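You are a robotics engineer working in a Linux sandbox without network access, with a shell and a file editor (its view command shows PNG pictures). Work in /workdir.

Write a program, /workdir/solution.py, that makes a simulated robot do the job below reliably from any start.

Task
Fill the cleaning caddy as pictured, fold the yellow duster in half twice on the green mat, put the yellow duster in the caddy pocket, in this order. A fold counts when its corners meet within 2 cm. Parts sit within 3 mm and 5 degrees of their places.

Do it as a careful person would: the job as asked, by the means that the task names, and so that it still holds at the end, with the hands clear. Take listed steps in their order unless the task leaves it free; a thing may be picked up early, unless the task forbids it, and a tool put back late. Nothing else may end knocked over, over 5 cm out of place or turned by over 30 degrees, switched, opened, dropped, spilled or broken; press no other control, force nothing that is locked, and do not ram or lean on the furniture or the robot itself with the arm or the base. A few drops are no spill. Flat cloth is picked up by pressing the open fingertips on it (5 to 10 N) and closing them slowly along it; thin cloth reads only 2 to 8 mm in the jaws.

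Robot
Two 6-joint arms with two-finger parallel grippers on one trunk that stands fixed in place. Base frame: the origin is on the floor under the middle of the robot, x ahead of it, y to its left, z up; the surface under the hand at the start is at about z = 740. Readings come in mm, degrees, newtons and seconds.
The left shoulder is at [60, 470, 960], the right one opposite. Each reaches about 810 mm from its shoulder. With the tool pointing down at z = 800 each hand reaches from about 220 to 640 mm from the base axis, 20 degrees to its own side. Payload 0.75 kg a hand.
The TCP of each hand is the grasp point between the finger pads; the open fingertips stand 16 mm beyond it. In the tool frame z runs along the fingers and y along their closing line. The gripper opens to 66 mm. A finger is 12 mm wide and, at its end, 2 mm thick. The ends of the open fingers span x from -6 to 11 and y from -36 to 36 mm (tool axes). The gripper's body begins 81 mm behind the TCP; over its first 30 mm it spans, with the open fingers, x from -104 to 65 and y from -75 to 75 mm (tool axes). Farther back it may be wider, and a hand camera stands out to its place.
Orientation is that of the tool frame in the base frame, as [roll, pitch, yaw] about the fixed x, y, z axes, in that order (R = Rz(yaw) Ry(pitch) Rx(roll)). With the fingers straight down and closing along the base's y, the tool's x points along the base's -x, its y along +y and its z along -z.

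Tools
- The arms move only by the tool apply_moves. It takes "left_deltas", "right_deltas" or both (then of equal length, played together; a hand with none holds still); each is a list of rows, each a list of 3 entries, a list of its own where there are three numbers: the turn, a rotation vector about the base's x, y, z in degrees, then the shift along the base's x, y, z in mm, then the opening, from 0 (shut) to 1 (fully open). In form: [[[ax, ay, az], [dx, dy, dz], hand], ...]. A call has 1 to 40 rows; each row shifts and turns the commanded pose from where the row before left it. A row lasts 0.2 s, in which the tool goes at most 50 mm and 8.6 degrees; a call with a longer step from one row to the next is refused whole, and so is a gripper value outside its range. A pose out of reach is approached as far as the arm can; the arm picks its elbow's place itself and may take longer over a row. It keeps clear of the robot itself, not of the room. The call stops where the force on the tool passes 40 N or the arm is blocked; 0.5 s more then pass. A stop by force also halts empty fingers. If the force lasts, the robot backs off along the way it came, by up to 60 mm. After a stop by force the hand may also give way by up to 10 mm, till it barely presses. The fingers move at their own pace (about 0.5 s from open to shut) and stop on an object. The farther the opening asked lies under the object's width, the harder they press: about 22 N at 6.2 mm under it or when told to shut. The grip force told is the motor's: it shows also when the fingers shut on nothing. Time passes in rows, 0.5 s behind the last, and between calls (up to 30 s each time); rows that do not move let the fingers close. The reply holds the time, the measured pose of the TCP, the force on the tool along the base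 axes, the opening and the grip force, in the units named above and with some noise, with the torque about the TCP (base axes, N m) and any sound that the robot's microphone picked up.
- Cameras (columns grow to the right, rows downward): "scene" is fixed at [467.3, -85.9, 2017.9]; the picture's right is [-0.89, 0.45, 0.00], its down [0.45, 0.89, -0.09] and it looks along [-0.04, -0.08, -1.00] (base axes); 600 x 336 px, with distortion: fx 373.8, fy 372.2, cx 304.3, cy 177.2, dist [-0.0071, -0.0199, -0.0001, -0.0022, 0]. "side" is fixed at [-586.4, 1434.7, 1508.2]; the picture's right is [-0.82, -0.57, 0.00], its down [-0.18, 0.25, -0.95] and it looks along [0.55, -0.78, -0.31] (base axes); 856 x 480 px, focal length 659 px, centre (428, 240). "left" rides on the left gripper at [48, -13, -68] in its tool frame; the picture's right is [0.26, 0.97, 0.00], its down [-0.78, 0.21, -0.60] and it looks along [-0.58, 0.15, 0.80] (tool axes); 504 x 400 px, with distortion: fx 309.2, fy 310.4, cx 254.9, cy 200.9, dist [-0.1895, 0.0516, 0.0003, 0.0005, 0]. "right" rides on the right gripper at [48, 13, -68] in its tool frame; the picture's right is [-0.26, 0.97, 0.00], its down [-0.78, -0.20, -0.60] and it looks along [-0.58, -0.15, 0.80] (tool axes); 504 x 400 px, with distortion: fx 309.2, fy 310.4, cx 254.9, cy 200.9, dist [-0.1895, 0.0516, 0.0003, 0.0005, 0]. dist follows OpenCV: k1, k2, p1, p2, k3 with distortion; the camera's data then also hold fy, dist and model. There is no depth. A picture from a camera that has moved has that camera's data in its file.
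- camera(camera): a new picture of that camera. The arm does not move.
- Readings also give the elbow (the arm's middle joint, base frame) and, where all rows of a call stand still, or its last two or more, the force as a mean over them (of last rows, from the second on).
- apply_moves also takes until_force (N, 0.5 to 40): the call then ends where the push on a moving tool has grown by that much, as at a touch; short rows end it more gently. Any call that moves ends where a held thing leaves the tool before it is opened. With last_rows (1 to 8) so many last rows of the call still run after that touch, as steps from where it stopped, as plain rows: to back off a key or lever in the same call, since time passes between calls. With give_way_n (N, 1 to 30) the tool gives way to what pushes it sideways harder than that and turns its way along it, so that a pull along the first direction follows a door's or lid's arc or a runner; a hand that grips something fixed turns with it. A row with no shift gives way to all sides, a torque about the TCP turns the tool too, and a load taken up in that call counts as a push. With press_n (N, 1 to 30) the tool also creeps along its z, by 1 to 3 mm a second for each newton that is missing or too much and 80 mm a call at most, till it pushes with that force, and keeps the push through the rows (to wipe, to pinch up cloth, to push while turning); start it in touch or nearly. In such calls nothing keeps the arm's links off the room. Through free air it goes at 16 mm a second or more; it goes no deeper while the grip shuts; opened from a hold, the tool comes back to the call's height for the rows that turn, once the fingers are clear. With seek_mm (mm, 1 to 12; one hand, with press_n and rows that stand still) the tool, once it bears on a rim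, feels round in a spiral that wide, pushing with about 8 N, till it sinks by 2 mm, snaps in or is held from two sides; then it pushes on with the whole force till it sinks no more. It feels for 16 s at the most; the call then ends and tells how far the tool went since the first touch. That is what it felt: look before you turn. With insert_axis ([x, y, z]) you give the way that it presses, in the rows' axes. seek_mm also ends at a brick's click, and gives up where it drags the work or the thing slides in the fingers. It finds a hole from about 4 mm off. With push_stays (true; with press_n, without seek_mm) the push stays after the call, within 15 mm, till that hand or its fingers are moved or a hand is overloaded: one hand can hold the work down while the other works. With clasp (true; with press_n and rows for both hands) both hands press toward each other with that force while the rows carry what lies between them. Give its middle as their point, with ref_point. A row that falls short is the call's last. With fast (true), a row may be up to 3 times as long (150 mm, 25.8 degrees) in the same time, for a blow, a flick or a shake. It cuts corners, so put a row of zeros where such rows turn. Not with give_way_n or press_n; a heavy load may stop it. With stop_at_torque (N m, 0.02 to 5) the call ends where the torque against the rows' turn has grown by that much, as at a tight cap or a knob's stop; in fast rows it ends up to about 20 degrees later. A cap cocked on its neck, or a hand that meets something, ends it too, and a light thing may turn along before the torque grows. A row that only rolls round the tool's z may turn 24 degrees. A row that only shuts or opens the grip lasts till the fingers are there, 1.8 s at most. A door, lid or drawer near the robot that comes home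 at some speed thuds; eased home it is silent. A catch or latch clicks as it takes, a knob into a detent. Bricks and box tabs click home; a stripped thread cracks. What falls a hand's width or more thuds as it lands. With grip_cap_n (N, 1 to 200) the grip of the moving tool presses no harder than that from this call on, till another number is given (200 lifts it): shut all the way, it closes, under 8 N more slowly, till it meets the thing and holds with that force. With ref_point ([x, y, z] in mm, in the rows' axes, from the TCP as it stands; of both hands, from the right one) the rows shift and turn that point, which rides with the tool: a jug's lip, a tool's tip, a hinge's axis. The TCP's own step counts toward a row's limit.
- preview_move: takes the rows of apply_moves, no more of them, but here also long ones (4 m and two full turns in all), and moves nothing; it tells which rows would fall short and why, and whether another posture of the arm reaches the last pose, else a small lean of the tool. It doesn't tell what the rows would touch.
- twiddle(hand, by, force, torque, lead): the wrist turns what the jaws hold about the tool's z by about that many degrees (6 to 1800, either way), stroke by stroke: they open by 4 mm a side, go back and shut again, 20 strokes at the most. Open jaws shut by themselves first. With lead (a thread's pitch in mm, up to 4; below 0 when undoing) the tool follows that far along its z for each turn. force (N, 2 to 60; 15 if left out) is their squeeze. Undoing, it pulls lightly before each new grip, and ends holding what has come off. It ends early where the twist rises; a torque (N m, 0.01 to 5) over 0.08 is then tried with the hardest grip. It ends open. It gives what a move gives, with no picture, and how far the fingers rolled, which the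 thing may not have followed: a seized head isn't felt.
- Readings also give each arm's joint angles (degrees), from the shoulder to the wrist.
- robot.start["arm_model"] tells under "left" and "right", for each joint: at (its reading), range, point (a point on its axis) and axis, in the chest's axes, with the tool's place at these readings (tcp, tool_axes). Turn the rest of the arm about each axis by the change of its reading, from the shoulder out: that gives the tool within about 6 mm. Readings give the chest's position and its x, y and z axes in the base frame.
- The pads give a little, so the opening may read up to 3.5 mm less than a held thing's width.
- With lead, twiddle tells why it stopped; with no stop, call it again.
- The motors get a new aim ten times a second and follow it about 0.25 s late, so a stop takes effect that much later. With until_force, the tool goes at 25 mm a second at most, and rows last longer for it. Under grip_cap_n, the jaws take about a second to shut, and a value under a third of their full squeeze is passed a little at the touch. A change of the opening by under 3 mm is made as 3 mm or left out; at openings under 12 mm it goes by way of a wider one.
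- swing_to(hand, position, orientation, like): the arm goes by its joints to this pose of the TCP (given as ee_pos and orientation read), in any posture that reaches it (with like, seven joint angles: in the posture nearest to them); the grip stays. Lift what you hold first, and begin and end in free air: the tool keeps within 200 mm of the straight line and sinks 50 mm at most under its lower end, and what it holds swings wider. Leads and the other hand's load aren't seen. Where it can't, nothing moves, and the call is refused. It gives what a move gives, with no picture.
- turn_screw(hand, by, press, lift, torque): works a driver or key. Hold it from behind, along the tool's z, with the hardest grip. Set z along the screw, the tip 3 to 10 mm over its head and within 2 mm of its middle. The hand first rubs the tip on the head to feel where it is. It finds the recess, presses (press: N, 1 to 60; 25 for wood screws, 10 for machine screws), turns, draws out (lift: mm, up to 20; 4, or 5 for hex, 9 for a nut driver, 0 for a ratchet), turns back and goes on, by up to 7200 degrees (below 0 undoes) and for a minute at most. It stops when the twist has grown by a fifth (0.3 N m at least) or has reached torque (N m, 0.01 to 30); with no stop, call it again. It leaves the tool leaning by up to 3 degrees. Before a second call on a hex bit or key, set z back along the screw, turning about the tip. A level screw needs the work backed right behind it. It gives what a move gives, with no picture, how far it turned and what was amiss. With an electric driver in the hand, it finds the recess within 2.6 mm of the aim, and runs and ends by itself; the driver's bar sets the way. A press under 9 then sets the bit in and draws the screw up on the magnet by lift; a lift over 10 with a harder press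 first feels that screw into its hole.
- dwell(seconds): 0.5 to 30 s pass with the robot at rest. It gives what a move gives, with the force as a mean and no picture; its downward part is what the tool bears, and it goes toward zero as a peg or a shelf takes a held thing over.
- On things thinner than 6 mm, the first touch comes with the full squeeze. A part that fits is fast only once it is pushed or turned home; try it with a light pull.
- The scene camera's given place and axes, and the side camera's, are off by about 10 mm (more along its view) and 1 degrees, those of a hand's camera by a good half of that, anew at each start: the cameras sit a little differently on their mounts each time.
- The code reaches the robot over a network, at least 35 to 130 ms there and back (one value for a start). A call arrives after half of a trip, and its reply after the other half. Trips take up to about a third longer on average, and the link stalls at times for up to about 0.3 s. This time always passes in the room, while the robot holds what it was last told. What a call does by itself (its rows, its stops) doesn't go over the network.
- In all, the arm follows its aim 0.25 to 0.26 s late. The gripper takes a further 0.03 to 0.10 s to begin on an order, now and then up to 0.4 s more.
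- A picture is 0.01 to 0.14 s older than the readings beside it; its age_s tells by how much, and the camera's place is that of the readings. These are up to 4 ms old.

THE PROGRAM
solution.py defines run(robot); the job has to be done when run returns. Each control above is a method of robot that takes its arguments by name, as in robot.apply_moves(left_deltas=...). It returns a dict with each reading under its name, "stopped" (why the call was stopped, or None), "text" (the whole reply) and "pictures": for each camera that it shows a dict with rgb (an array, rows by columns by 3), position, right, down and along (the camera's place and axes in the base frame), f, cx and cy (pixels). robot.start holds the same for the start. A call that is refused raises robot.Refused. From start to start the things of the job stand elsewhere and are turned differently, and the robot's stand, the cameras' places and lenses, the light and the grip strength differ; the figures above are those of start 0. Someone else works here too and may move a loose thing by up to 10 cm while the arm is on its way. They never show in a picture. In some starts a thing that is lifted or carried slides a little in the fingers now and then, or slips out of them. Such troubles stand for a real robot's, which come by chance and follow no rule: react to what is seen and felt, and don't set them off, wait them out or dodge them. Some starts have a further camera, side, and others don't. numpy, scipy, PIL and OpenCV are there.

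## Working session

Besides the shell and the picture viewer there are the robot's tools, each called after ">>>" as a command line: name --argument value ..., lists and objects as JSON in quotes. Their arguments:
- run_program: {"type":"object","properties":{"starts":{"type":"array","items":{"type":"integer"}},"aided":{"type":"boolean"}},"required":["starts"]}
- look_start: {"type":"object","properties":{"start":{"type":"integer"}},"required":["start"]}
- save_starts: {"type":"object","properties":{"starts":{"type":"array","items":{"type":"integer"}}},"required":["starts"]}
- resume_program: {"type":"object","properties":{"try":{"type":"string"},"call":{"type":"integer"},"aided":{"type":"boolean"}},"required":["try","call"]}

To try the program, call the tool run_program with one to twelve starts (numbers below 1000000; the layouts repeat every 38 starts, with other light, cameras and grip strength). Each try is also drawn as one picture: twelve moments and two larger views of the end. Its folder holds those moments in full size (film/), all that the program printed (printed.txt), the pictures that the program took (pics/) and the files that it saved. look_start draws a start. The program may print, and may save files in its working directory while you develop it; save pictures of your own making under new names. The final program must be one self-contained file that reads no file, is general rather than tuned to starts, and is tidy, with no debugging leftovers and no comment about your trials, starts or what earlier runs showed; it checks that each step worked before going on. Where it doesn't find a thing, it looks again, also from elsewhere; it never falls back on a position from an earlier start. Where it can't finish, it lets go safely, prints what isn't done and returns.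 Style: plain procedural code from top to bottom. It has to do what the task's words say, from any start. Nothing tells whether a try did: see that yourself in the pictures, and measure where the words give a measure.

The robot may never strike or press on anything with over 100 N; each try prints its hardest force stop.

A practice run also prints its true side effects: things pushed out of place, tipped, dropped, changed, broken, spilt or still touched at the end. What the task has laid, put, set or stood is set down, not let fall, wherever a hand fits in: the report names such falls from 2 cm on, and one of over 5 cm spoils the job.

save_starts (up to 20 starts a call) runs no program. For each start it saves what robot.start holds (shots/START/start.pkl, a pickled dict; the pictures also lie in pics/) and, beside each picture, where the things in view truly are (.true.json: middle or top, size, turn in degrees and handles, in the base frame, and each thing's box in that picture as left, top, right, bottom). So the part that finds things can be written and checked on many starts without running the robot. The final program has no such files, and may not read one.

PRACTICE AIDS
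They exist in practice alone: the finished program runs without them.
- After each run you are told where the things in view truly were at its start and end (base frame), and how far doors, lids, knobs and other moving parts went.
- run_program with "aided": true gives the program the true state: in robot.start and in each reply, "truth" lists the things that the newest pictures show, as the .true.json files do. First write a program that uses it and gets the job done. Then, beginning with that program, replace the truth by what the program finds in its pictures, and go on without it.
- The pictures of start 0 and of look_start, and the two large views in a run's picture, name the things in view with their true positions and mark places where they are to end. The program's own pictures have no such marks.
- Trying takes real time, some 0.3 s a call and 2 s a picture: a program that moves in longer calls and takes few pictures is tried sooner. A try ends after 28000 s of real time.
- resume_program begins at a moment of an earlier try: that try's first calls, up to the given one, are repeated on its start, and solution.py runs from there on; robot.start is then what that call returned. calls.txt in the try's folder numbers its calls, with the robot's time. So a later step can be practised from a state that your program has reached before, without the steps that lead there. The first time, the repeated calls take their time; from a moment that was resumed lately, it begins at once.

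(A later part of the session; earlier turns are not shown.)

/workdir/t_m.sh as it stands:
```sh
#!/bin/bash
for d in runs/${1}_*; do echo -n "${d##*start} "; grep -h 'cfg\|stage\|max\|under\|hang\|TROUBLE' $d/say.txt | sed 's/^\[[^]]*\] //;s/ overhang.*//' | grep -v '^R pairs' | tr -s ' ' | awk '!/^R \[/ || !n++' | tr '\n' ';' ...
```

>>> run_program --starts '[168,154,9,170,1028,1026,1057,1032,1020,1013,1029,1030]' --aided true

```text
start 168: the program ran to its end; ended at 175 s after 54 calls; force stops 0; side effects: none; picture: runs/067_start168/film.png
truly, at the start (base frame, mm): cleaning caddy middle [643.0, -500.0, 753.0], turned 93.0 degrees; contact spray can middle [596.0, 102.0, 792.0], turned -62.0 degrees; key polish bottle middle [652.0, 298.0, 788.0], turned 128.0 degrees; swab tube middle [688.0, 204.0, 782.0], turned -22.0 degrees; key brush middle [485.0, 140.0, 786.0], turned -177.0 degrees; head cleaner bottle middle [680.0, 138.0, 775.0], turned 133.0 degrees; fader grease pot middle [395.0, 326.0, 763.0], turned 31.0 degrees; dust blower middle [574.0, 210.0, 794.0], turned -172.0 degrees; cleaning cassette box middle [422.0, 219.0, 773.0], turned -88.0 degrees; screen wipes pack middle [417.0, 117.0, 770.0], turned 65.0 degrees; yellow duster middle [511.0, -136.0, 743.0], its own corners [[354.0, -2.0, 743.0], [376.0, -282.0, 744.0], [659.0, -265.0, 743.0], [637.0, 15.0, 743.0]], 100% lying open; green mat top [510.0, -135.0, 742.0], turned -90.0 degrees; caddy pocket top [716.0, -496.0, 746.0], turned 93.0 degrees; yellow patch plug middle [393.0, 584.0, 745.0], turned -177.0 degrees; yellow patch plug middle [437.0, 584.0, 745.0], turned -176.0 degrees; modular synth middle [540.0, 755.0, 772.0], turned -90.0 degrees
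truly, at the end (base frame, mm): cleaning caddy middle [643.0, -500.0, 753.0], turned 93.0 degrees; contact spray can middle [596.0, 102.0, 792.0], turned -62.0 degrees; key polish bottle middle [652.0, 298.0, 788.0], turned 128.0 degrees; swab tube middle [688.0, 204.0, 782.0], turned -22.0 degrees; key brush middle [485.0, 140.0, 786.0], turned -177.0 degrees; head cleaner bottle middle [680.0, 138.0, 775.0], turned 133.0 degrees; fader grease pot middle [395.0, 326.0, 763.0], turned 31.0 degrees; dust blower middle [574.0, 210.0, 794.0], turned -172.0 degrees; cleaning cassette box middle [422.0, 219.0, 773.0], turned -88.0 degrees; screen wipes pack middle [417.0, 117.0, 770.0], turned 65.0 degrees; yellow duster middle [715.0, -509.0, 754.0], its own corners [[756.0, -430.0, 747.0], [764.0, -422.0, 747.0], [751.0, -423.0, 750.0], [740.0, -431.0, 749.0]], 27% lying open; green mat top [510.0, -135.0, 742.0], turned -90.0 degrees; caddy pocket top [716.0, -496.0, 746.0], turned 93.0 degrees; yellow patch plug middle [393.0, 584.0, 745.0], turned -177.0 degrees; caddy leaflet middle [789.0, -143.0, 873.0], turned -89.0 degrees; yellow patch plug middle [437.0, 584.0, 745.0], turned -176.0 degrees

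start 154: the program ran to its end; ended at 156 s after 47 calls; force stops 0; side effects: none; picture: runs/067_start154/film.png
truly, at the start (base frame, mm): cleaning caddy middle [475.0, -413.0, 753.0], turned 97.0 degrees; contact spray can middle [777.0, 230.0, 792.0], turned 134.0 degrees; key polish bottle middle [531.0, 404.0, 788.0], turned -45.0 degrees; swab tube middle [747.0, 389.0, 782.0], turned 0.0 degrees; key brush middle [536.0, 268.0, 786.0], turned 174.0 degrees; head cleaner bottle middle [594.0, 229.0, 775.0], turned -6.0 degrees; fader grease pot middle [611.0, 324.0, 763.0], turned 71.0 degrees; dust blower middle [357.0, 399.0, 794.0], turned 70.0 degrees; cleaning cassette box middle [460.0, 236.0, 773.0], turned -110.0 degrees; screen wipes pack middle [439.0, 324.0, 770.0], turned 158.0 degrees; yellow duster middle [511.0, -36.0, 743.0], its own corners [[354.0, 98.0, 743.0], [376.0, -182.0, 744.0], [659.0, -165.0, 743.0], [637.0, 115.0, 743.0]], 100% lying open; green mat top [510.0, -35.0, 742.0], turned -90.0 degrees; caddy pocket top [548.0, -404.0, 746.0], turned 97.0 degrees; yellow patch plug middle [393.0, 684.0, 745.0], turned -177.0 degrees; yellow patch plug middle [437.0, 684.0, 745.0], turned -176.0 degrees; yellow patch lead middle [415.0, 587.0, 742.0]
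truly, at the end (base frame, mm): cleaning caddy middle [475.0, -413.0, 753.0], turned 97.0 degrees; contact spray can middle [777.0, 230.0, 792.0], turned 134.0 degrees; key polish bottle middle [531.0, 404.0, 788.0], turned -45.0 degrees; swab tube middle [747.0, 389.0, 782.0], turned 0.0 degrees; key brush middle [536.0, 268.0, 786.0], turned 174.0 degrees; head cleaner bottle middle [594.0, 229.0, 775.0], turned -6.0 degrees; fader grease pot middle [611.0, 324.0, 763.0], turned 71.0 degrees; dust blower middle [357.0, 399.0, 794.0], turned 70.0 degrees; cleaning cassette box middle [460.0, 236.0, 773.0], turned -110.0 degrees; screen wipes pack middle [439.0, 324.0, 770.0], turned 158.0 degrees; yellow duster middle [554.0, -403.0, 752.0], its own corners [[492.0, -339.0, 747.0], [482.0, -347.0, 752.0], [479.0, -345.0, 748.0], [483.0, -346.0, 747.0]], 26% lying open; green mat top [510.0, -35.0, 742.0], turned -90.0 degrees; caddy pocket top [548.0, -404.0, 746.0], turned 97.0 degrees; yellow patch plug middle [393.0, 684.0, 745.0], turned -177.0 degrees; yellow patch lead middle [415.0, 587.0, 742.0]; yellow patch plug middle [437.0, 684.0, 745.0], turned -176.0 degrees

start 9: the program ran to its end; ended at 166 s after 60 calls; force stops 0; side effects: none; picture: runs/067_start9/film.png
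truly, at the start (base frame, mm): cleaning caddy middle [548.0, -442.0, 753.0], turned 100.0 degrees; contact spray can middle [321.0, 179.0, 792.0], turned 97.0 degrees; key polish bottle middle [556.0, 334.0, 788.0], turned 69.0 degrees; swab tube middle [721.0, 346.0, 782.0], turned -73.0 degrees; key brush middle [720.0, 283.0, 786.0], turned -155.0 degrees; head cleaner bottle middle [601.0, 258.0, 775.0], turned 149.0 degrees; fader grease pot middle [306.0, 303.0, 763.0], turned 7.0 degrees; dust blower middle [519.0, 171.0, 794.0], turned -111.0 degrees; cleaning cassette box middle [453.0, 266.0, 773.0], turned -44.0 degrees; screen wipes pack middle [298.0, 122.0, 771.0], turned -138.0 degrees; yellow duster middle [438.0, -76.0, 743.0], its own corners [[281.0, 58.0, 743.0], [303.0, -223.0, 744.0], [587.0, -204.0, 743.0], [564.0, 76.0, 743.0]], 100% lying open; green mat top [460.0, -85.0, 742.0], turned -90.0 degrees; caddy pocket top [621.0, -429.0, 746.0], turned 100.0 degrees; yellow patch plug middle [343.0, 634.0, 745.0], turned -177.0 degrees; yellow patch plug middle [387.0, 634.0, 745.0], turned -176.0 degrees; modular synth middle [490.0, 805.0, 772.0], turned -90.0 degrees
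truly, at the end (base frame, mm): cleaning caddy middle [548.0, -442.0, 753.0], turned 100.0 degrees; contact spray can middle [321.0, 179.0, 792.0], turned 97.0 degrees; key polish bottle middle [556.0, 334.0, 788.0], turned 69.0 degrees; swab tube middle [721.0, 346.0, 782.0], turned -73.0 degrees; key brush middle [720.0, 283.0, 786.0], turned -155.0 degrees; head cleaner bottle middle [601.0, 258.0, 775.0], turned 149.0 degrees; fader grease pot middle [306.0, 303.0, 763.0], turned 7.0 degrees; dust blower middle [519.0, 171.0, 794.0], turned -111.0 degrees; cleaning cassette box middle [453.0, 266.0, 773.0], turned -44.0 degrees; screen wipes pack middle [298.0, 122.0, 771.0], turned -138.0 degrees; yellow duster middle [362.0, -139.0, 747.0], its own corners [[281.0, -96.0, 743.0], [273.0, -103.0, 749.0], [272.0, -104.0, 745.0], [279.0, -109.0, 744.0]], 27% lying open; green mat top [460.0, -85.0, 742.0], turned -90.0 degrees; caddy pocket top [621.0, -429.0, 746.0], turned 100.0 degrees; yellow patch plug middle [343.0, 634.0, 745.0], turned -177.0 degrees; yellow patch plug middle [387.0, 634.0, 745.0], turned -176.0 degrees; yellow patch lead middle [365.0, 537.0, 742.0]
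Mishap: the duster's lowest layer was not caught

start 170: the program ran to its end; ended at 155 s after 44 calls; force stops 0; side effects: none; picture: runs/067_start170/film.png
truly, at the start (base frame, mm): cleaning caddy middle [494.0, -403.0, 754.0], turned -173.0 degrees; contact spray can middle [699.0, 207.0, 792.0], turned -84.0 degrees; key polish bottle middle [694.0, 271.0, 788.0], turned -34.0 degrees; swab tube middle [631.0, 362.0, 782.0], turned -159.0 degrees; key brush middle [514.0, 349.0, 786.0], turned -107.0 degrees; head cleaner bottle middle [459.0, 350.0, 775.0], turned -42.0 degrees; fader grease pot middle [371.0, 222.0, 763.0], turned 136.0 degrees; dust blower middle [486.0, 217.0, 794.0], turned -28.0 degrees; cleaning cassette box middle [312.0, 327.0, 773.0], turned -48.0 degrees; screen wipes pack middle [600.0, 292.0, 770.0], turned 99.0 degrees; yellow duster middle [461.0, -36.0, 743.0], its own corners [[304.0, 98.0, 743.0], [326.0, -182.0, 744.0], [609.0, -165.0, 743.0], [587.0, 115.0, 743.0]], 100% lying open; green mat top [460.0, -35.0, 742.0], turned -90.0 degrees; caddy pocket top [485.0, -330.0, 747.0], turned -173.0 degrees; caddy leaflet middle [745.0, -44.0, 873.0], turned -91.0 degrees; orange patch lead middle [455.0, 512.0, 742.0]; purple patch lead middle [545.0, 512.0, 742.0]
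truly, at the end (base frame, mm): cleaning caddy middle [494.0, -403.0, 754.0], turned -173.0 degrees; contact spray can middle [699.0, 207.0, 792.0], turned -84.0 degrees; key polish bottle middle [694.0, 271.0, 788.0], turned -34.0 degrees; swab tube middle [631.0, 362.0, 782.0], turned -159.0 degrees; key brush middle [514.0, 349.0, 786.0], turned -107.0 degrees; head cleaner bottle middle [459.0, 350.0, 775.0], turned -42.0 degrees; fader grease pot middle [371.0, 222.0, 763.0], turned 136.0 degrees; dust blower middle [486.0, 217.0, 794.0], turned -28.0 degrees; cleaning cassette box middle [312.0, 327.0, 773.0], turned -48.0 degrees; screen wipes pack middle [600.0, 292.0, 770.0], turned 99.0 degrees; yellow duster middle [490.0, -326.0, 753.0], its own corners [[430.0, -259.0, 749.0], [416.0, -271.0, 753.0], [414.0, -269.0, 750.0], [420.0, -267.0, 749.0]], 27% lying open; green mat top [460.0, -35.0, 742.0], turned -90.0 degrees; caddy pocket top [485.0, -330.0, 747.0], turned -173.0 degrees; yellow patch plug middle [343.0, 684.0, 745.0], turned -177.0 degrees; yellow patch lead middle [365.0, 587.0, 742.0]; yellow patch plug middle [387.0, 684.0, 745.0], turned -176.0 degrees

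start 1028: the program ran to its end; ended at 159 s after 57 calls; force stops 0; side effects: none; picture: runs/067_start1028/film.png
truly, at the start (base frame, mm): cleaning caddy middle [475.0, -413.0, 753.0], turned 97.0 degrees; contact spray can middle [777.0, 230.0, 792.0], turned 134.0 degrees; key polish bottle middle [531.0, 404.0, 788.0], turned -45.0 degrees; swab tube middle [747.0, 389.0, 782.0], turned 0.0 degrees; key brush middle [536.0, 268.0, 786.0], turned 174.0 degrees; head cleaner bottle middle [594.0, 229.0, 775.0], turned -6.0 degrees; fader grease pot middle [611.0, 324.0, 763.0], turned 71.0 degrees; dust blower middle [357.0, 399.0, 794.0], turned 70.0 degrees; cleaning cassette box middle [460.0, 236.0, 773.0], turned -110.0 degrees; screen wipes pack middle [439.0, 324.0, 770.0], turned 158.0 degrees; yellow duster middle [511.0, -36.0, 743.0], its own corners [[354.0, 98.0, 743.0], [376.0, -182.0, 744.0], [659.0, -165.0, 743.0], [637.0, 115.0, 743.0]], 100% lying open; green mat top [510.0, -35.0, 742.0], turned -90.0 degrees; caddy pocket top [548.0, -404.0, 746.0], turned 97.0 degrees; orange patch lead middle [505.0, 512.0, 742.0]
truly, at the end (base frame, mm): cleaning caddy middle [475.0, -413.0, 753.0], turned 97.0 degrees; contact spray can middle [777.0, 230.0, 792.0], turned 134.0 degrees; key polish bottle middle [531.0, 404.0, 788.0], turned -45.0 degrees; swab tube middle [747.0, 389.0, 782.0], turned 0.0 degrees; key brush middle [536.0, 268.0, 786.0], turned 174.0 degrees; head cleaner bottle middle [594.0, 229.0, 775.0], turned -6.0 degrees; fader grease pot middle [611.0, 324.0, 763.0], turned 71.0 degrees; dust blower middle [357.0, 399.0, 794.0], turned 70.0 degrees; cleaning cassette box middle [460.0,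 236.0, 773.0], turned -110.0 degrees; screen wipes pack middle [439.0, 324.0, 770.0], turned 158.0 degrees; yellow duster middle [404.0, -143.0, 748.0], its own corners [[328.0, -90.0, 743.0], [319.0, -112.0, 746.0], [317.0, -107.0, 742.0], [325.0, -112.0, 742.0]], 27% lying open; green mat top [510.0, -35.0, 742.0], turned -90.0 degrees; caddy pocket top [548.0, -404.0, 746.0], turned 97.0 degrees; yellow patch plug middle [393.0, 684.0, 745.0], turned -177.0 degrees; yellow patch lead middle [415.0, 587.0, 742.0]; yellow patch plug middle [437.0, 684.0, 745.0], turned -176.0 degrees
Mishap: the duster's lowest layer was not caught

start 1026: the program ran to its end; ended at 174 s after 52 calls; force stops 0; side effects: none; picture: runs/067_start1026/film.png
truly, at the start (base frame, mm): cleaning caddy middle [496.0, -529.0, 753.0], turned -92.0 degrees; contact spray can middle [306.0, 272.0, 792.0], turned -56.0 degrees; key polish bottle middle [548.0, 134.0, 788.0], turned 142.0 degrees; swab tube middle [579.0, 216.0, 782.0], turned -48.0 degrees; key brush middle [475.0, 73.0, 786.0], turned -59.0 degrees; head cleaner bottle middle [617.0, 140.0, 775.0], turned -5.0 degrees; fader grease pot middle [309.0, 60.0, 763.0], turned -157.0 degrees; dust blower middle [489.0, 254.0, 794.0], turned -165.0 degrees; cleaning cassette box middle [459.0, 160.0, 773.0], turned -109.0 degrees; screen wipes pack middle [415.0, 66.0, 770.0], turned -98.0 degrees; yellow duster middle [414.0, -217.0, 743.0], its own corners [[252.0, -90.0, 743.0], [285.0, -369.0, 744.0], [567.0, -340.0, 743.0], [534.0, -61.0, 743.0]], 100% lying open; green mat top [410.0, -185.0, 742.0], turned -90.0 degrees; caddy pocket top [423.0, -527.0, 746.0], turned -92.0 degrees;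 modular synth middle [440.0, 705.0, 772.0], turned -90.0 degrees; yellow patch plug middle [337.0, 534.0, 745.0], turned -176.0 degrees; yellow patch plug middle [293.0, 534.0, 745.0], turned -177.0 degrees
truly, at the end (base frame, mm): cleaning caddy middle [496.0, -529.0, 753.0], turned -92.0 degrees; contact spray can middle [306.0, 272.0, 792.0], turned -56.0 degrees; key polish bottle middle [548.0, 134.0, 788.0], turned 142.0 degrees; swab tube middle [579.0, 216.0, 782.0], turned -48.0 degrees; key brush middle [475.0, 73.0, 786.0], turned -59.0 degrees; head cleaner bottle middle [617.0, 140.0, 775.0], turned -5.0 degrees; fader grease pot middle [309.0, 60.0, 763.0], turned -157.0 degrees; dust blower middle [489.0, 254.0, 794.0], turned -165.0 degrees; cleaning cassette box middle [459.0, 160.0, 773.0], turned -109.0 degrees; screen wipes pack middle [406.0, 81.0, 770.0], turned -94.0 degrees; yellow duster middle [428.0, -527.0, 753.0], its own corners [[374.0, -452.0, 748.0], [363.0, -466.0, 754.0], [359.0, -462.0, 752.0], [363.0, -467.0, 750.0]], 26% lying open; green mat top [410.0, -185.0, 742.0], turned -90.0 degrees; caddy pocket top [423.0, -527.0, 746.0], turned -92.0 degrees; yellow patch plug middle [293.0, 534.0, 745.0], turned -177.0 degrees; yellow patch plug middle [337.0, 534.0, 745.0], turned -176.0 degrees; modular synth middle [440.0, 705.0, 772.0], turned -90.0 degrees

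start 1057: the program ran to its end; ended at 158 s after 55 calls; force stops 0; side effects: none; picture: runs/067_start1057/film.png
truly, at the start (base frame, mm): cleaning caddy middle [511.0, -458.0, 753.0], turned 96.0 degrees; contact spray can middle [779.0, 224.0, 792.0], turned 89.0 degrees; key polish bottle middle [489.0, 215.0, 788.0], turned 144.0 degrees; swab tube middle [568.0, 187.0, 782.0], turned -85.0 degrees; key brush middle [575.0, 259.0, 786.0], turned -2.0 degrees; head cleaner bottle middle [391.0, 282.0, 775.0], turned 164.0 degrees; fader grease pot middle [303.0, 208.0, 763.0], turned 132.0 degrees; dust blower middle [703.0, 348.0, 794.0], turned -127.0 degrees; cleaning cassette box middle [464.0, 359.0, 773.0], turned -106.0 degrees; screen wipes pack middle [409.0, 194.0, 770.0], turned -88.0 degrees; yellow duster middle [444.0, -20.0, 743.0], its own corners [[287.0, 114.0, 743.0], [309.0, -166.0, 744.0], [592.0, -149.0, 743.0], [570.0, 131.0, 743.0]], 100% lying open; green mat top [460.0, -35.0, 742.0], turned -90.0 degrees; caddy pocket top [584.0, -451.0, 746.0], turned 96.0 degrees; yellow patch plug middle [343.0, 684.0, 745.0], turned -177.0 degrees; yellow patch plug middle [387.0, 684.0, 745.0], turned -176.0 degrees; yellow patch lead middle [365.0, 587.0, 742.0]
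truly, at the end (base frame, mm): cleaning caddy middle [511.0, -458.0, 753.0], turned 96.0 degrees; contact spray can middle [779.0, 224.0, 792.0], turned 89.0 degrees; key polish bottle middle [489.0, 215.0, 788.0], turned 144.0 degrees; swab tube middle [568.0, 187.0, 782.0], turned -85.0 degrees; key brush middle [575.0, 259.0, 786.0], turned -2.0 degrees; head cleaner bottle middle [391.0, 282.0, 775.0], turned 164.0 degrees; fader grease pot middle [303.0, 208.0, 763.0], turned 132.0 degrees; dust blower middle [703.0, 348.0, 794.0], turned -127.0 degrees; cleaning cassette box middle [464.0, 359.0, 773.0], turned -106.0 degrees; screen wipes pack middle [409.0, 194.0, 770.0], turned -88.0 degrees; yellow duster middle [367.0, -130.0, 749.0], its own corners [[293.0, -77.0, 743.0], [284.0, -106.0, 746.0], [280.0, -96.0, 744.0], [288.0, -101.0, 743.0]], 26% lying open; green mat top [460.0, -35.0, 742.0], turned -90.0 degrees; caddy pocket top [584.0, -451.0, 746.0], turned 96.0 degrees; yellow patch plug middle [343.0, 684.0, 745.0], turned -177.0 degrees; yellow patch lead middle [365.0, 587.0, 742.0]; yellow patch plug middle [387.0, 684.0, 745.0], turned -176.0 degrees
Mishap: the duster's lowest layer was not caught

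start 1032: the program ran to its end; ended at 161 s after 52 calls; force stops 0; side effects: none; picture: runs/067_start1032/film.png
truly, at the start (base frame, mm): cleaning caddy middle [464.0, -347.0, 753.0], turned -80.0 degrees; contact spray can middle [631.0, 370.0, 792.0], turned 12.0 degrees; key polish bottle middle [752.0, 305.0, 788.0], turned -61.0 degrees; swab tube middle [378.0, 331.0, 782.0], turned -53.0 degrees; key brush middle [497.0, 314.0, 786.0], turned -1.0 degrees; head cleaner bottle middle [391.0, 260.0, 775.0], turned -114.0 degrees; fader grease pot middle [303.0, 299.0, 763.0], turned 80.0 degrees; dust blower middle [585.0, 443.0, 794.0], turned -179.0 degrees; cleaning cassette box middle [438.0, 412.0, 773.0], turned -73.0 degrees; screen wipes pack middle [563.0, 325.0, 770.0], turned 84.0 degrees; yellow duster middle [449.0, 23.0, 743.0], its own corners [[302.0, 168.0, 743.0], [304.0, -113.0, 744.0], [587.0, -116.0, 743.0], [586.0, 164.0, 743.0]], 100% lying open; green mat top [460.0, 15.0, 742.0], turned -90.0 degrees; caddy pocket top [392.0, -360.0, 746.0], turned -80.0 degrees; orange patch lead middle [455.0, 562.0, 742.0]
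truly, at the end (base frame, mm): cleaning caddy middle [464.0, -347.0, 753.0], turned -80.0 degrees; contact spray can middle [631.0, 370.0, 792.0], turned 12.0 degrees; key polish bottle middle [752.0, 305.0, 788.0], turned -61.0 degrees; swab tube middle [378.0, 331.0, 782.0], turned -53.0 degrees; key brush middle [497.0, 314.0, 786.0], turned -1.0 degrees; head cleaner bottle middle [391.0, 260.0, 775.0], turned -114.0 degrees; fader grease pot middle [303.0, 299.0, 763.0], turned 80.0 degrees; dust blower middle [585.0, 443.0, 794.0], turned -179.0 degrees; cleaning cassette box middle [438.0, 412.0, 773.0], turned -73.0 degrees; screen wipes pack middle [563.0, 325.0, 770.0], turned 84.0 degrees; yellow duster middle [399.0, -357.0, 753.0], its own corners [[336.0, -289.0, 747.0], [323.0, -312.0, 755.0], [317.0, -310.0, 748.0], [320.0, -309.0, 747.0]], 26% lying open; green mat top [460.0, 15.0, 742.0], turned -90.0 degrees; caddy pocket top [392.0, -360.0, 746.0], turned -80.0 degrees; yellow patch lead middle [365.0, 637.0, 742.0]; orange patch lead middle [455.0, 562.0, 742.0]; purple patch lead middle [545.0, 562.0, 742.0]

start 1020: the program ran to its end; ended at 166 s after 51 calls; force stops 0; side effects: none; picture: runs/067_start1020/film.png
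truly, at the start (base frame, mm): cleaning caddy middle [469.0, -414.0, 753.0], turned -69.0 degrees; contact spray can middle [512.0, 405.0, 792.0], turned 49.0 degrees; key polish bottle middle [549.0, 244.0, 788.0], turned -20.0 degrees; swab tube middle [291.0, 359.0, 782.0], turned -171.0 degrees; key brush middle [348.0, 298.0, 786.0], turned 113.0 degrees; head cleaner bottle middle [578.0, 183.0, 775.0], turned -117.0 degrees; fader grease pot middle [471.0, 219.0, 763.0], turned -130.0 degrees; dust blower middle [670.0, 279.0, 794.0], turned -149.0 degrees; cleaning cassette box middle [423.0, 338.0, 773.0], turned -114.0 degrees; screen wipes pack middle [601.0, 388.0, 770.0], turned 96.0 degrees; yellow duster middle [456.0, -16.0, 743.0], its own corners [[287.0, 103.0, 743.0], [336.0, -174.0, 744.0], [616.0, -130.0, 743.0], [567.0, 146.0, 743.0]], 100% lying open; green mat top [460.0, -35.0, 742.0], turned -90.0 degrees; caddy pocket top [401.0, -441.0, 746.0], turned -69.0 degrees; modular synth middle [490.0, 855.0, 772.0], turned -90.0 degrees; yellow patch plug middle [387.0, 684.0, 745.0], turned -176.0 degrees; yellow patch plug middle [343.0, 684.0, 745.0], turned -177.0 degrees
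truly, at the end (base frame, mm): cleaning caddy middle [469.0, -414.0, 753.0], turned -69.0 degrees; contact spray can middle [512.0, 405.0, 792.0], turned 49.0 degrees; key polish bottle middle [549.0, 244.0, 788.0], turned -20.0 degrees; swab tube middle [291.0, 359.0, 782.0], turned -171.0 degrees; key brush middle [348.0, 298.0, 786.0], turned 113.0 degrees; head cleaner bottle middle [578.0, 183.0, 775.0], turned -117.0 degrees; fader grease pot middle [471.0, 219.0, 763.0], turned -130.0 degrees; dust blower middle [670.0, 279.0, 794.0], turned -149.0 degrees; cleaning cassette box middle [423.0, 338.0, 773.0], turned -114.0 degrees; screen wipes pack middle [601.0, 388.0, 770.0], turned 96.0 degrees; yellow duster middle [405.0, -440.0, 753.0], its own corners [[331.0, -395.0, 747.0], [322.0, -401.0, 753.0], [319.0, -403.0, 747.0], [324.0, -404.0, 747.0]], 26% lying open; green mat top [460.0, -35.0, 742.0], turned -90.0 degrees; caddy pocket top [401.0, -441.0, 746.0], turned -69.0 degrees; yellow patch plug middle [343.0, 684.0, 745.0], turned -177.0 degrees; yellow patch lead middle [365.0, 587.0, 742.0]; yellow patch plug middle [387.0, 684.0, 745.0], turned -176.0 degrees

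start 1013: the program ran to its end; ended at 163 s after 54 calls; force stops 0; side effects: none; picture: runs/067_start1013/film.png
truly, at the start (base frame, mm): cleaning caddy middle [457.0, -351.0, 753.0], turned -86.0 degrees; contact spray can middle [427.0, 279.0, 792.0], turned 131.0 degrees; key polish bottle middle [557.0, 435.0, 788.0], turned 116.0 degrees; swab tube middle [473.0, 352.0, 782.0], turned -149.0 degrees; key brush middle [659.0, 313.0, 786.0], turned -10.0 degrees; head cleaner bottle middle [732.0, 371.0, 775.0], turned -66.0 degrees; fader grease pot middle [599.0, 293.0, 763.0], turned -95.0 degrees; dust blower middle [498.0, 279.0, 794.0], turned -48.0 degrees; cleaning cassette box middle [350.0, 383.0, 773.0], turned -75.0 degrees; screen wipes pack middle [316.0, 279.0, 770.0], turned -15.0 degrees; yellow duster middle [448.0, -10.0, 743.0], its own corners [[298.0, 131.0, 743.0], [306.0, -150.0, 744.0], [590.0, -146.0, 743.0], [581.0, 135.0, 743.0]], 100% lying open; green mat top [460.0, 15.0, 742.0], turned -90.0 degrees; caddy pocket top [384.0, -356.0, 746.0], turned -86.0 degrees; orange patch lead middle [455.0, 562.0, 742.0]; purple patch lead middle [545.0, 562.0, 742.0]; caddy leaflet middle [744.0, 15.0, 873.0], turned -90.0 degrees
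truly, at the end (base frame, mm): cleaning caddy middle [457.0, -351.0, 753.0], turned -86.0 degrees; contact spray can middle [427.0, 279.0, 792.0], turned 131.0 degrees; key polish bottle middle [557.0, 435.0, 788.0], turned 116.0 degrees; swab tube middle [473.0, 352.0, 782.0], turned -149.0 degrees; key brush middle [659.0, 313.0, 786.0], turned -10.0 degrees; head cleaner bottle middle [732.0, 371.0, 775.0], turned -66.0 degrees; fader grease pot middle [599.0, 293.0, 763.0], turned -95.0 degrees; dust blower middle [498.0, 279.0, 794.0], turned -48.0 degrees; cleaning cassette box middle [350.0, 383.0, 773.0], turned -75.0 degrees; screen wipes pack middle [316.0, 279.0, 770.0], turned -15.0 degrees; yellow duster middle [384.0, -359.0, 753.0], its own corners [[323.0, -297.0, 747.0], [320.0, -295.0, 753.0], [316.0, -292.0, 750.0], [320.0, -292.0, 749.0]], 27% lying open; green mat top [460.0, 15.0, 742.0], turned -90.0 degrees; caddy pocket top [384.0, -356.0, 746.0], turned -86.0 degrees; yellow patch lead middle [365.0, 637.0, 742.0]; yellow patch plug middle [343.0, 734.0, 745.0], turned -177.0 degrees; yellow patch plug middle [387.0, 734.0, 745.0], turned -176.0 degrees

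start 1029: the program ran to its end; ended at 160 s after 51 calls; force stops 0; side effects: none; picture: runs/067_start1029/film.png
truly, at the start (base frame, mm): cleaning caddy middle [471.0, -455.0, 753.0], turned 103.0 degrees; contact spray can middle [559.0, 207.0, 792.0], turned -19.0 degrees; key polish bottle middle [347.0, 202.0, 788.0], turned 78.0 degrees; swab tube middle [651.0, 319.0, 782.0], turned 174.0 degrees; key brush middle [601.0, 141.0, 786.0], turned 38.0 degrees; head cleaner bottle middle [280.0, 218.0, 775.0], turned 117.0 degrees; fader grease pot middle [336.0, 336.0, 763.0], turned -179.0 degrees; dust blower middle [642.0, 230.0, 794.0], turned -72.0 degrees; cleaning cassette box middle [528.0, 308.0, 773.0], turned -57.0 degrees; screen wipes pack middle [411.0, 190.0, 770.0], turned -113.0 degrees; yellow duster middle [470.0, -66.0, 743.0], its own corners [[320.0, 75.0, 743.0], [328.0, -206.0, 744.0], [612.0, -202.0, 743.0], [603.0, 79.0, 743.0]], 100% lying open; green mat top [460.0, -85.0, 742.0], turned -90.0 degrees; caddy pocket top [543.0, -438.0, 746.0], turned 103.0 degrees; modular synth middle [490.0, 805.0, 772.0], turned -90.0 degrees; yellow patch plug middle [387.0, 634.0, 745.0], turned -176.0 degrees; yellow patch plug middle [343.0, 634.0, 745.0], turned -177.0 degrees
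truly, at the end (base frame, mm): cleaning caddy middle [471.0, -455.0, 753.0], turned 103.0 degrees; contact spray can middle [559.0, 207.0, 792.0], turned -19.0 degrees; key polish bottle middle [347.0, 202.0, 788.0], turned 78.0 degrees; swab tube middle [651.0, 319.0, 782.0], turned 174.0 degrees; key brush middle [601.0, 141.0, 786.0], turned 38.0 degrees; head cleaner bottle middle [280.0, 218.0, 775.0], turned 117.0 degrees; fader grease pot middle [336.0, 336.0, 763.0], turned -179.0 degrees; dust blower middle [642.0, 230.0, 794.0], turned -72.0 degrees; cleaning cassette box middle [528.0, 308.0, 773.0], turned -57.0 degrees; screen wipes pack middle [411.0, 190.0, 770.0], turned -113.0 degrees; yellow duster middle [350.0, -143.0, 748.0], its own corners [[273.0, -87.0, 743.0], [267.0, -108.0, 753.0], [270.0, -107.0, 741.0], [287.0, -131.0, 744.0]], 27% lying open; green mat top [460.0, -85.0, 742.0], turned -90.0 degrees; caddy pocket top [543.0, -438.0, 746.0], turned 103.0 degrees; yellow patch plug middle [343.0, 634.0, 745.0], turned -177.0 degrees; yellow patch plug middle [387.0, 634.0, 745.0], turned -176.0 degrees; yellow patch lead middle [365.0, 537.0, 742.0]
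Mishap: the duster's lowest layer was not caught

start 1030: the program ran to its end; ended at 153 s after 47 calls; force stops 0; side effects: none; picture: runs/067_start1030/film.png
truly, at the start (base frame, mm): cleaning caddy middle [506.0, -346.0, 753.0], turned -80.0 degrees; contact spray can middle [547.0, 263.0, 792.0], turned 139.0 degrees; key polish bottle middle [698.0, 427.0, 788.0], turned -55.0 degrees; swab tube middle [631.0, 353.0, 782.0], turned -105.0 degrees; key brush middle [330.0, 244.0, 786.0], turned 56.0 degrees; head cleaner bottle middle [282.0, 333.0, 775.0], turned -39.0 degrees; fader grease pot middle [353.0, 305.0, 763.0], turned 107.0 degrees; dust blower middle [612.0, 463.0, 794.0], turned -40.0 degrees; cleaning cassette box middle [405.0, 398.0, 773.0], turned -111.0 degrees; screen wipes pack middle [467.0, 275.0, 770.0], turned 78.0 degrees; yellow duster middle [481.0, 18.0, 743.0], its own corners [[319.0, 145.0, 743.0], [352.0, -134.0, 744.0], [635.0, -105.0, 743.0], [601.0, 174.0, 743.0]], 100% lying open; green mat top [460.0, 15.0, 742.0], turned -90.0 degrees; caddy pocket top [434.0, -359.0, 746.0], turned -80.0 degrees; yellow patch plug middle [343.0, 734.0, 745.0], turned -177.0 degrees; yellow patch plug middle [387.0, 734.0, 745.0], turned -176.0 degrees; yellow patch lead middle [365.0, 637.0, 742.0]
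truly, at the end (base frame, mm): cleaning caddy middle [506.0, -346.0, 753.0], turned -80.0 degrees; contact spray can middle [547.0, 263.0, 792.0], turned 139.0 degrees; key polish bottle middle [698.0, 427.0, 788.0], turned -55.0 degrees; swab tube middle [631.0, 353.0, 782.0], turned -105.0 degrees; key brush middle [330.0, 244.0, 786.0], turned 56.0 degrees; head cleaner bottle middle [282.0, 333.0, 775.0], turned -39.0 degrees; fader grease pot middle [353.0, 305.0, 763.0], turned 107.0 degrees; dust blower middle [612.0, 463.0, 794.0], turned -40.0 degrees; cleaning cassette box middle [405.0, 398.0, 773.0], turned -111.0 degrees; screen wipes pack middle [467.0, 275.0, 770.0], turned 78.0 degrees; yellow duster middle [373.0, -83.0, 750.0], its own corners [[295.0, -40.0, 743.0], [289.0, -51.0, 745.0], [287.0, -49.0, 743.0], [295.0, -58.0, 743.0]], 26% lying open; green mat top [460.0, 15.0, 742.0], turned -90.0 degrees; caddy pocket top [434.0, -359.0, 746.0], turned -80.0 degrees; yellow patch lead middle [365.0, 637.0, 742.0]; yellow patch plug middle [387.0, 734.0, 745.0], turned -176.0 degrees; orange patch plug middle [433.0, 659.0, 745.0], turned -177.0 degrees
Mishap: the duster's lowest layer was not caught
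```

```bash
cd /workdir; ./t_m.sh 067 | sed 's/stage //g'
```

```text
1020 cfg 0;R [ 9 12 7] [-5 -3 -7] z749 max 12;g60 lag-1 [-0.4 3.9] F7;g44 lag7 [-0.8 2.6] F16;g28 lag9 [-0.4 3. ] F20;g18 lag8 [0.1 3.8] F1;end g4.2 F7;under 1.00 [66. 82. 69. 72.] 4.2;hang [ 3. 15. 3. -4.] 4.0;R3 [10 14 10] [-6 -4 -3] z753 max 14;
1028 cfg 0;R [ 6 12 6] [ 1 2 -1] z749 max 13;g60 lag2 [-0.7 3.3] F10;g44 lag7 [-0.9 2.5] F16;g28 lag7 [-0.9 2.7] F19;g19 lag10 [-0.7 3.3] F25;end g7.6 F7;g14 lag17 [-0.3 3.9] F9;end g6.9 F5;g14 lag18 [0.4 4.4] F9;end g5.0 F6;under 0.00 [ 1. 89. 74. 71.] 4.3;TROUBLE the duster's lowest layer was not caught;
1029 cfg 0;R [11 15 8] [-8 -7 -9] z750 max 16;g60 lag1 [-0.5 3.8] F7;g45 lag7 [0.1 3.7] F2;g32 lag14 [-0.1 3.4] F30;g20 lag23 [-0.1 3.9] F38;end g8.2 F4;g14 lag30 [0.4 4.6] F10;end g8.5 F4;g13 lag32 [0.2 4.2] F11;end g7.2 F3;under 0.00 [ 1. 89. 76. 45.] 7.1;TROUBLE the duster's lowest layer was not caught;
1057 cfg 0;R [ 7 12 2] [-5 -2 -3] z749 max 12;g60 lag0 [0.2 4.5] F9;g43 lag7 [0.4 3.9] F1;g26 lag16 [0.6 3.8] F1;g18 lag23 [0.2 4. ] F29;end g8.0 F3;g14 lag29 [0.6 4.8] F11;end g7.2 F5;g14 lag29 [0.7 4.9] F9;end g6.7 F4;under 0.00 [ 1. 79. 65. 54.] 3.4;TROUBLE the duster's lowest layer was not caught;
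168 cfg 0;R [ 5 11 7] [-2 4 -3] z749 max 12;g60 lag1 [-0.6 3.5] F12;g43 lag6 [-0.6 2.8] F14;g28 lag5 [-0.6 3.1] F16;g19 lag6 [-0.5 3.4] F23;end g7.6 F6;g13 lag13 [0. 3.9] F9;end g8.4 F5;g13 lag13 [-0.2 3.9] F9;end g8.1 F5;under 0.80 [54. 82. 64. 62.] 7.6;hang [-159. 36. 20. -150.] 8.1;R3 [5 8 5] [-15 -2 10] z750 max 26;
9 cfg 0;R [ 5 12 5] [-6 -2 -4] z749 max 13;g60 lag0 [-0.5 3.9] F8;g44 lag10 [0.1 3.3] F3;g28 lag7 [0.3 4.4] F1;g18 lag12 [0.4 4.3] F4;end g8.3 F8;g14 lag16 [0.5 4.7] F13;end g7.7 F7;g13 lag17 [0.4 4.4] F12;end g6.1 F8;under 0.00 [ 1. 94. 80. 78.] 3.8;TROUBLE the duster's lowest layer was not caught;
1013 cfg 1;R [3 8 1] [-2 1 -3] z749 max 9;g60 lag1 [-0.6 3.3] F12;g28 lag6 [-0.3 3.3] F1;end g8.4 F9;under 1.00 [65. 84. 67. 67.] 8.4;hang [-2. 15. 6. 0.] 8.4;R3 [3 7 3] [5 5 2] z753 max 9;
1026 cfg 1;R [ 7 12 4] [-14 -5 -8] z751 max 15;g60 lag-1 [-0.4 3.9] F8;g28 lag8 [-0. 3.3] F1;end g5.7 F5;under 1.00 [64. 92. 76. 78.] 5.6;hang [-12. 26. 14. 11.] 5.0;R3 [11 15 11] [-15 -10 -14] z754 max 19;
1030 cfg 1;R [6 9 6] [-1 3 -4] z749 max 9;g60 lag2 [-1.5 2.6] F8;g26 lag10 [-1. 2.4] F1;end g7.5 F8;under 0.00 [ 1. 64. 56. 55.] 4.1;TROUBLE the duster's lowest layer was not caught;
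1032 cfg 1;R [11 14 7] [-9 -5 -8] z749 max 15;g60 lag2 [-0.8 3.3] F12;g26 lag12 [-0.1 2.9] F1;end g5.2 F7;under 1.00 [49. 96. 79. 73.] 4.7;hang [-126. 32. 17. 9.] 4.7;R3 [19 22 17] [-17 -17 -20] z755 max 28;
154 cfg 1;R [7 9 4] [-5 -1 -4] z749 max 10;g60 lag1 [-0.3 3.9] F9;g27 lag7 [-0.5 3. ] F19;end g6.2 F5;under 1.00 [62. 73. 66. 68.] 5.3;hang [-10. 6. -0. -3.] 5.1;R3 [10 13 11] [-6 -5 -7] z752 max 14;
170 cfg 1;R [ 4 11 3] [-5 -4 -3] z750 max 12;g60 lag2 [-0.8 3. ] F12;g29 lag8 [-0.7 2.9] F27;end g3.6 F4;under 1.00 [60. 71. 64. 62.] 3.5;hang [-8. 6. -3. -7.] 3.4;R3 [11 17 15] [ -7 -9 -11] z753 max 19;
```

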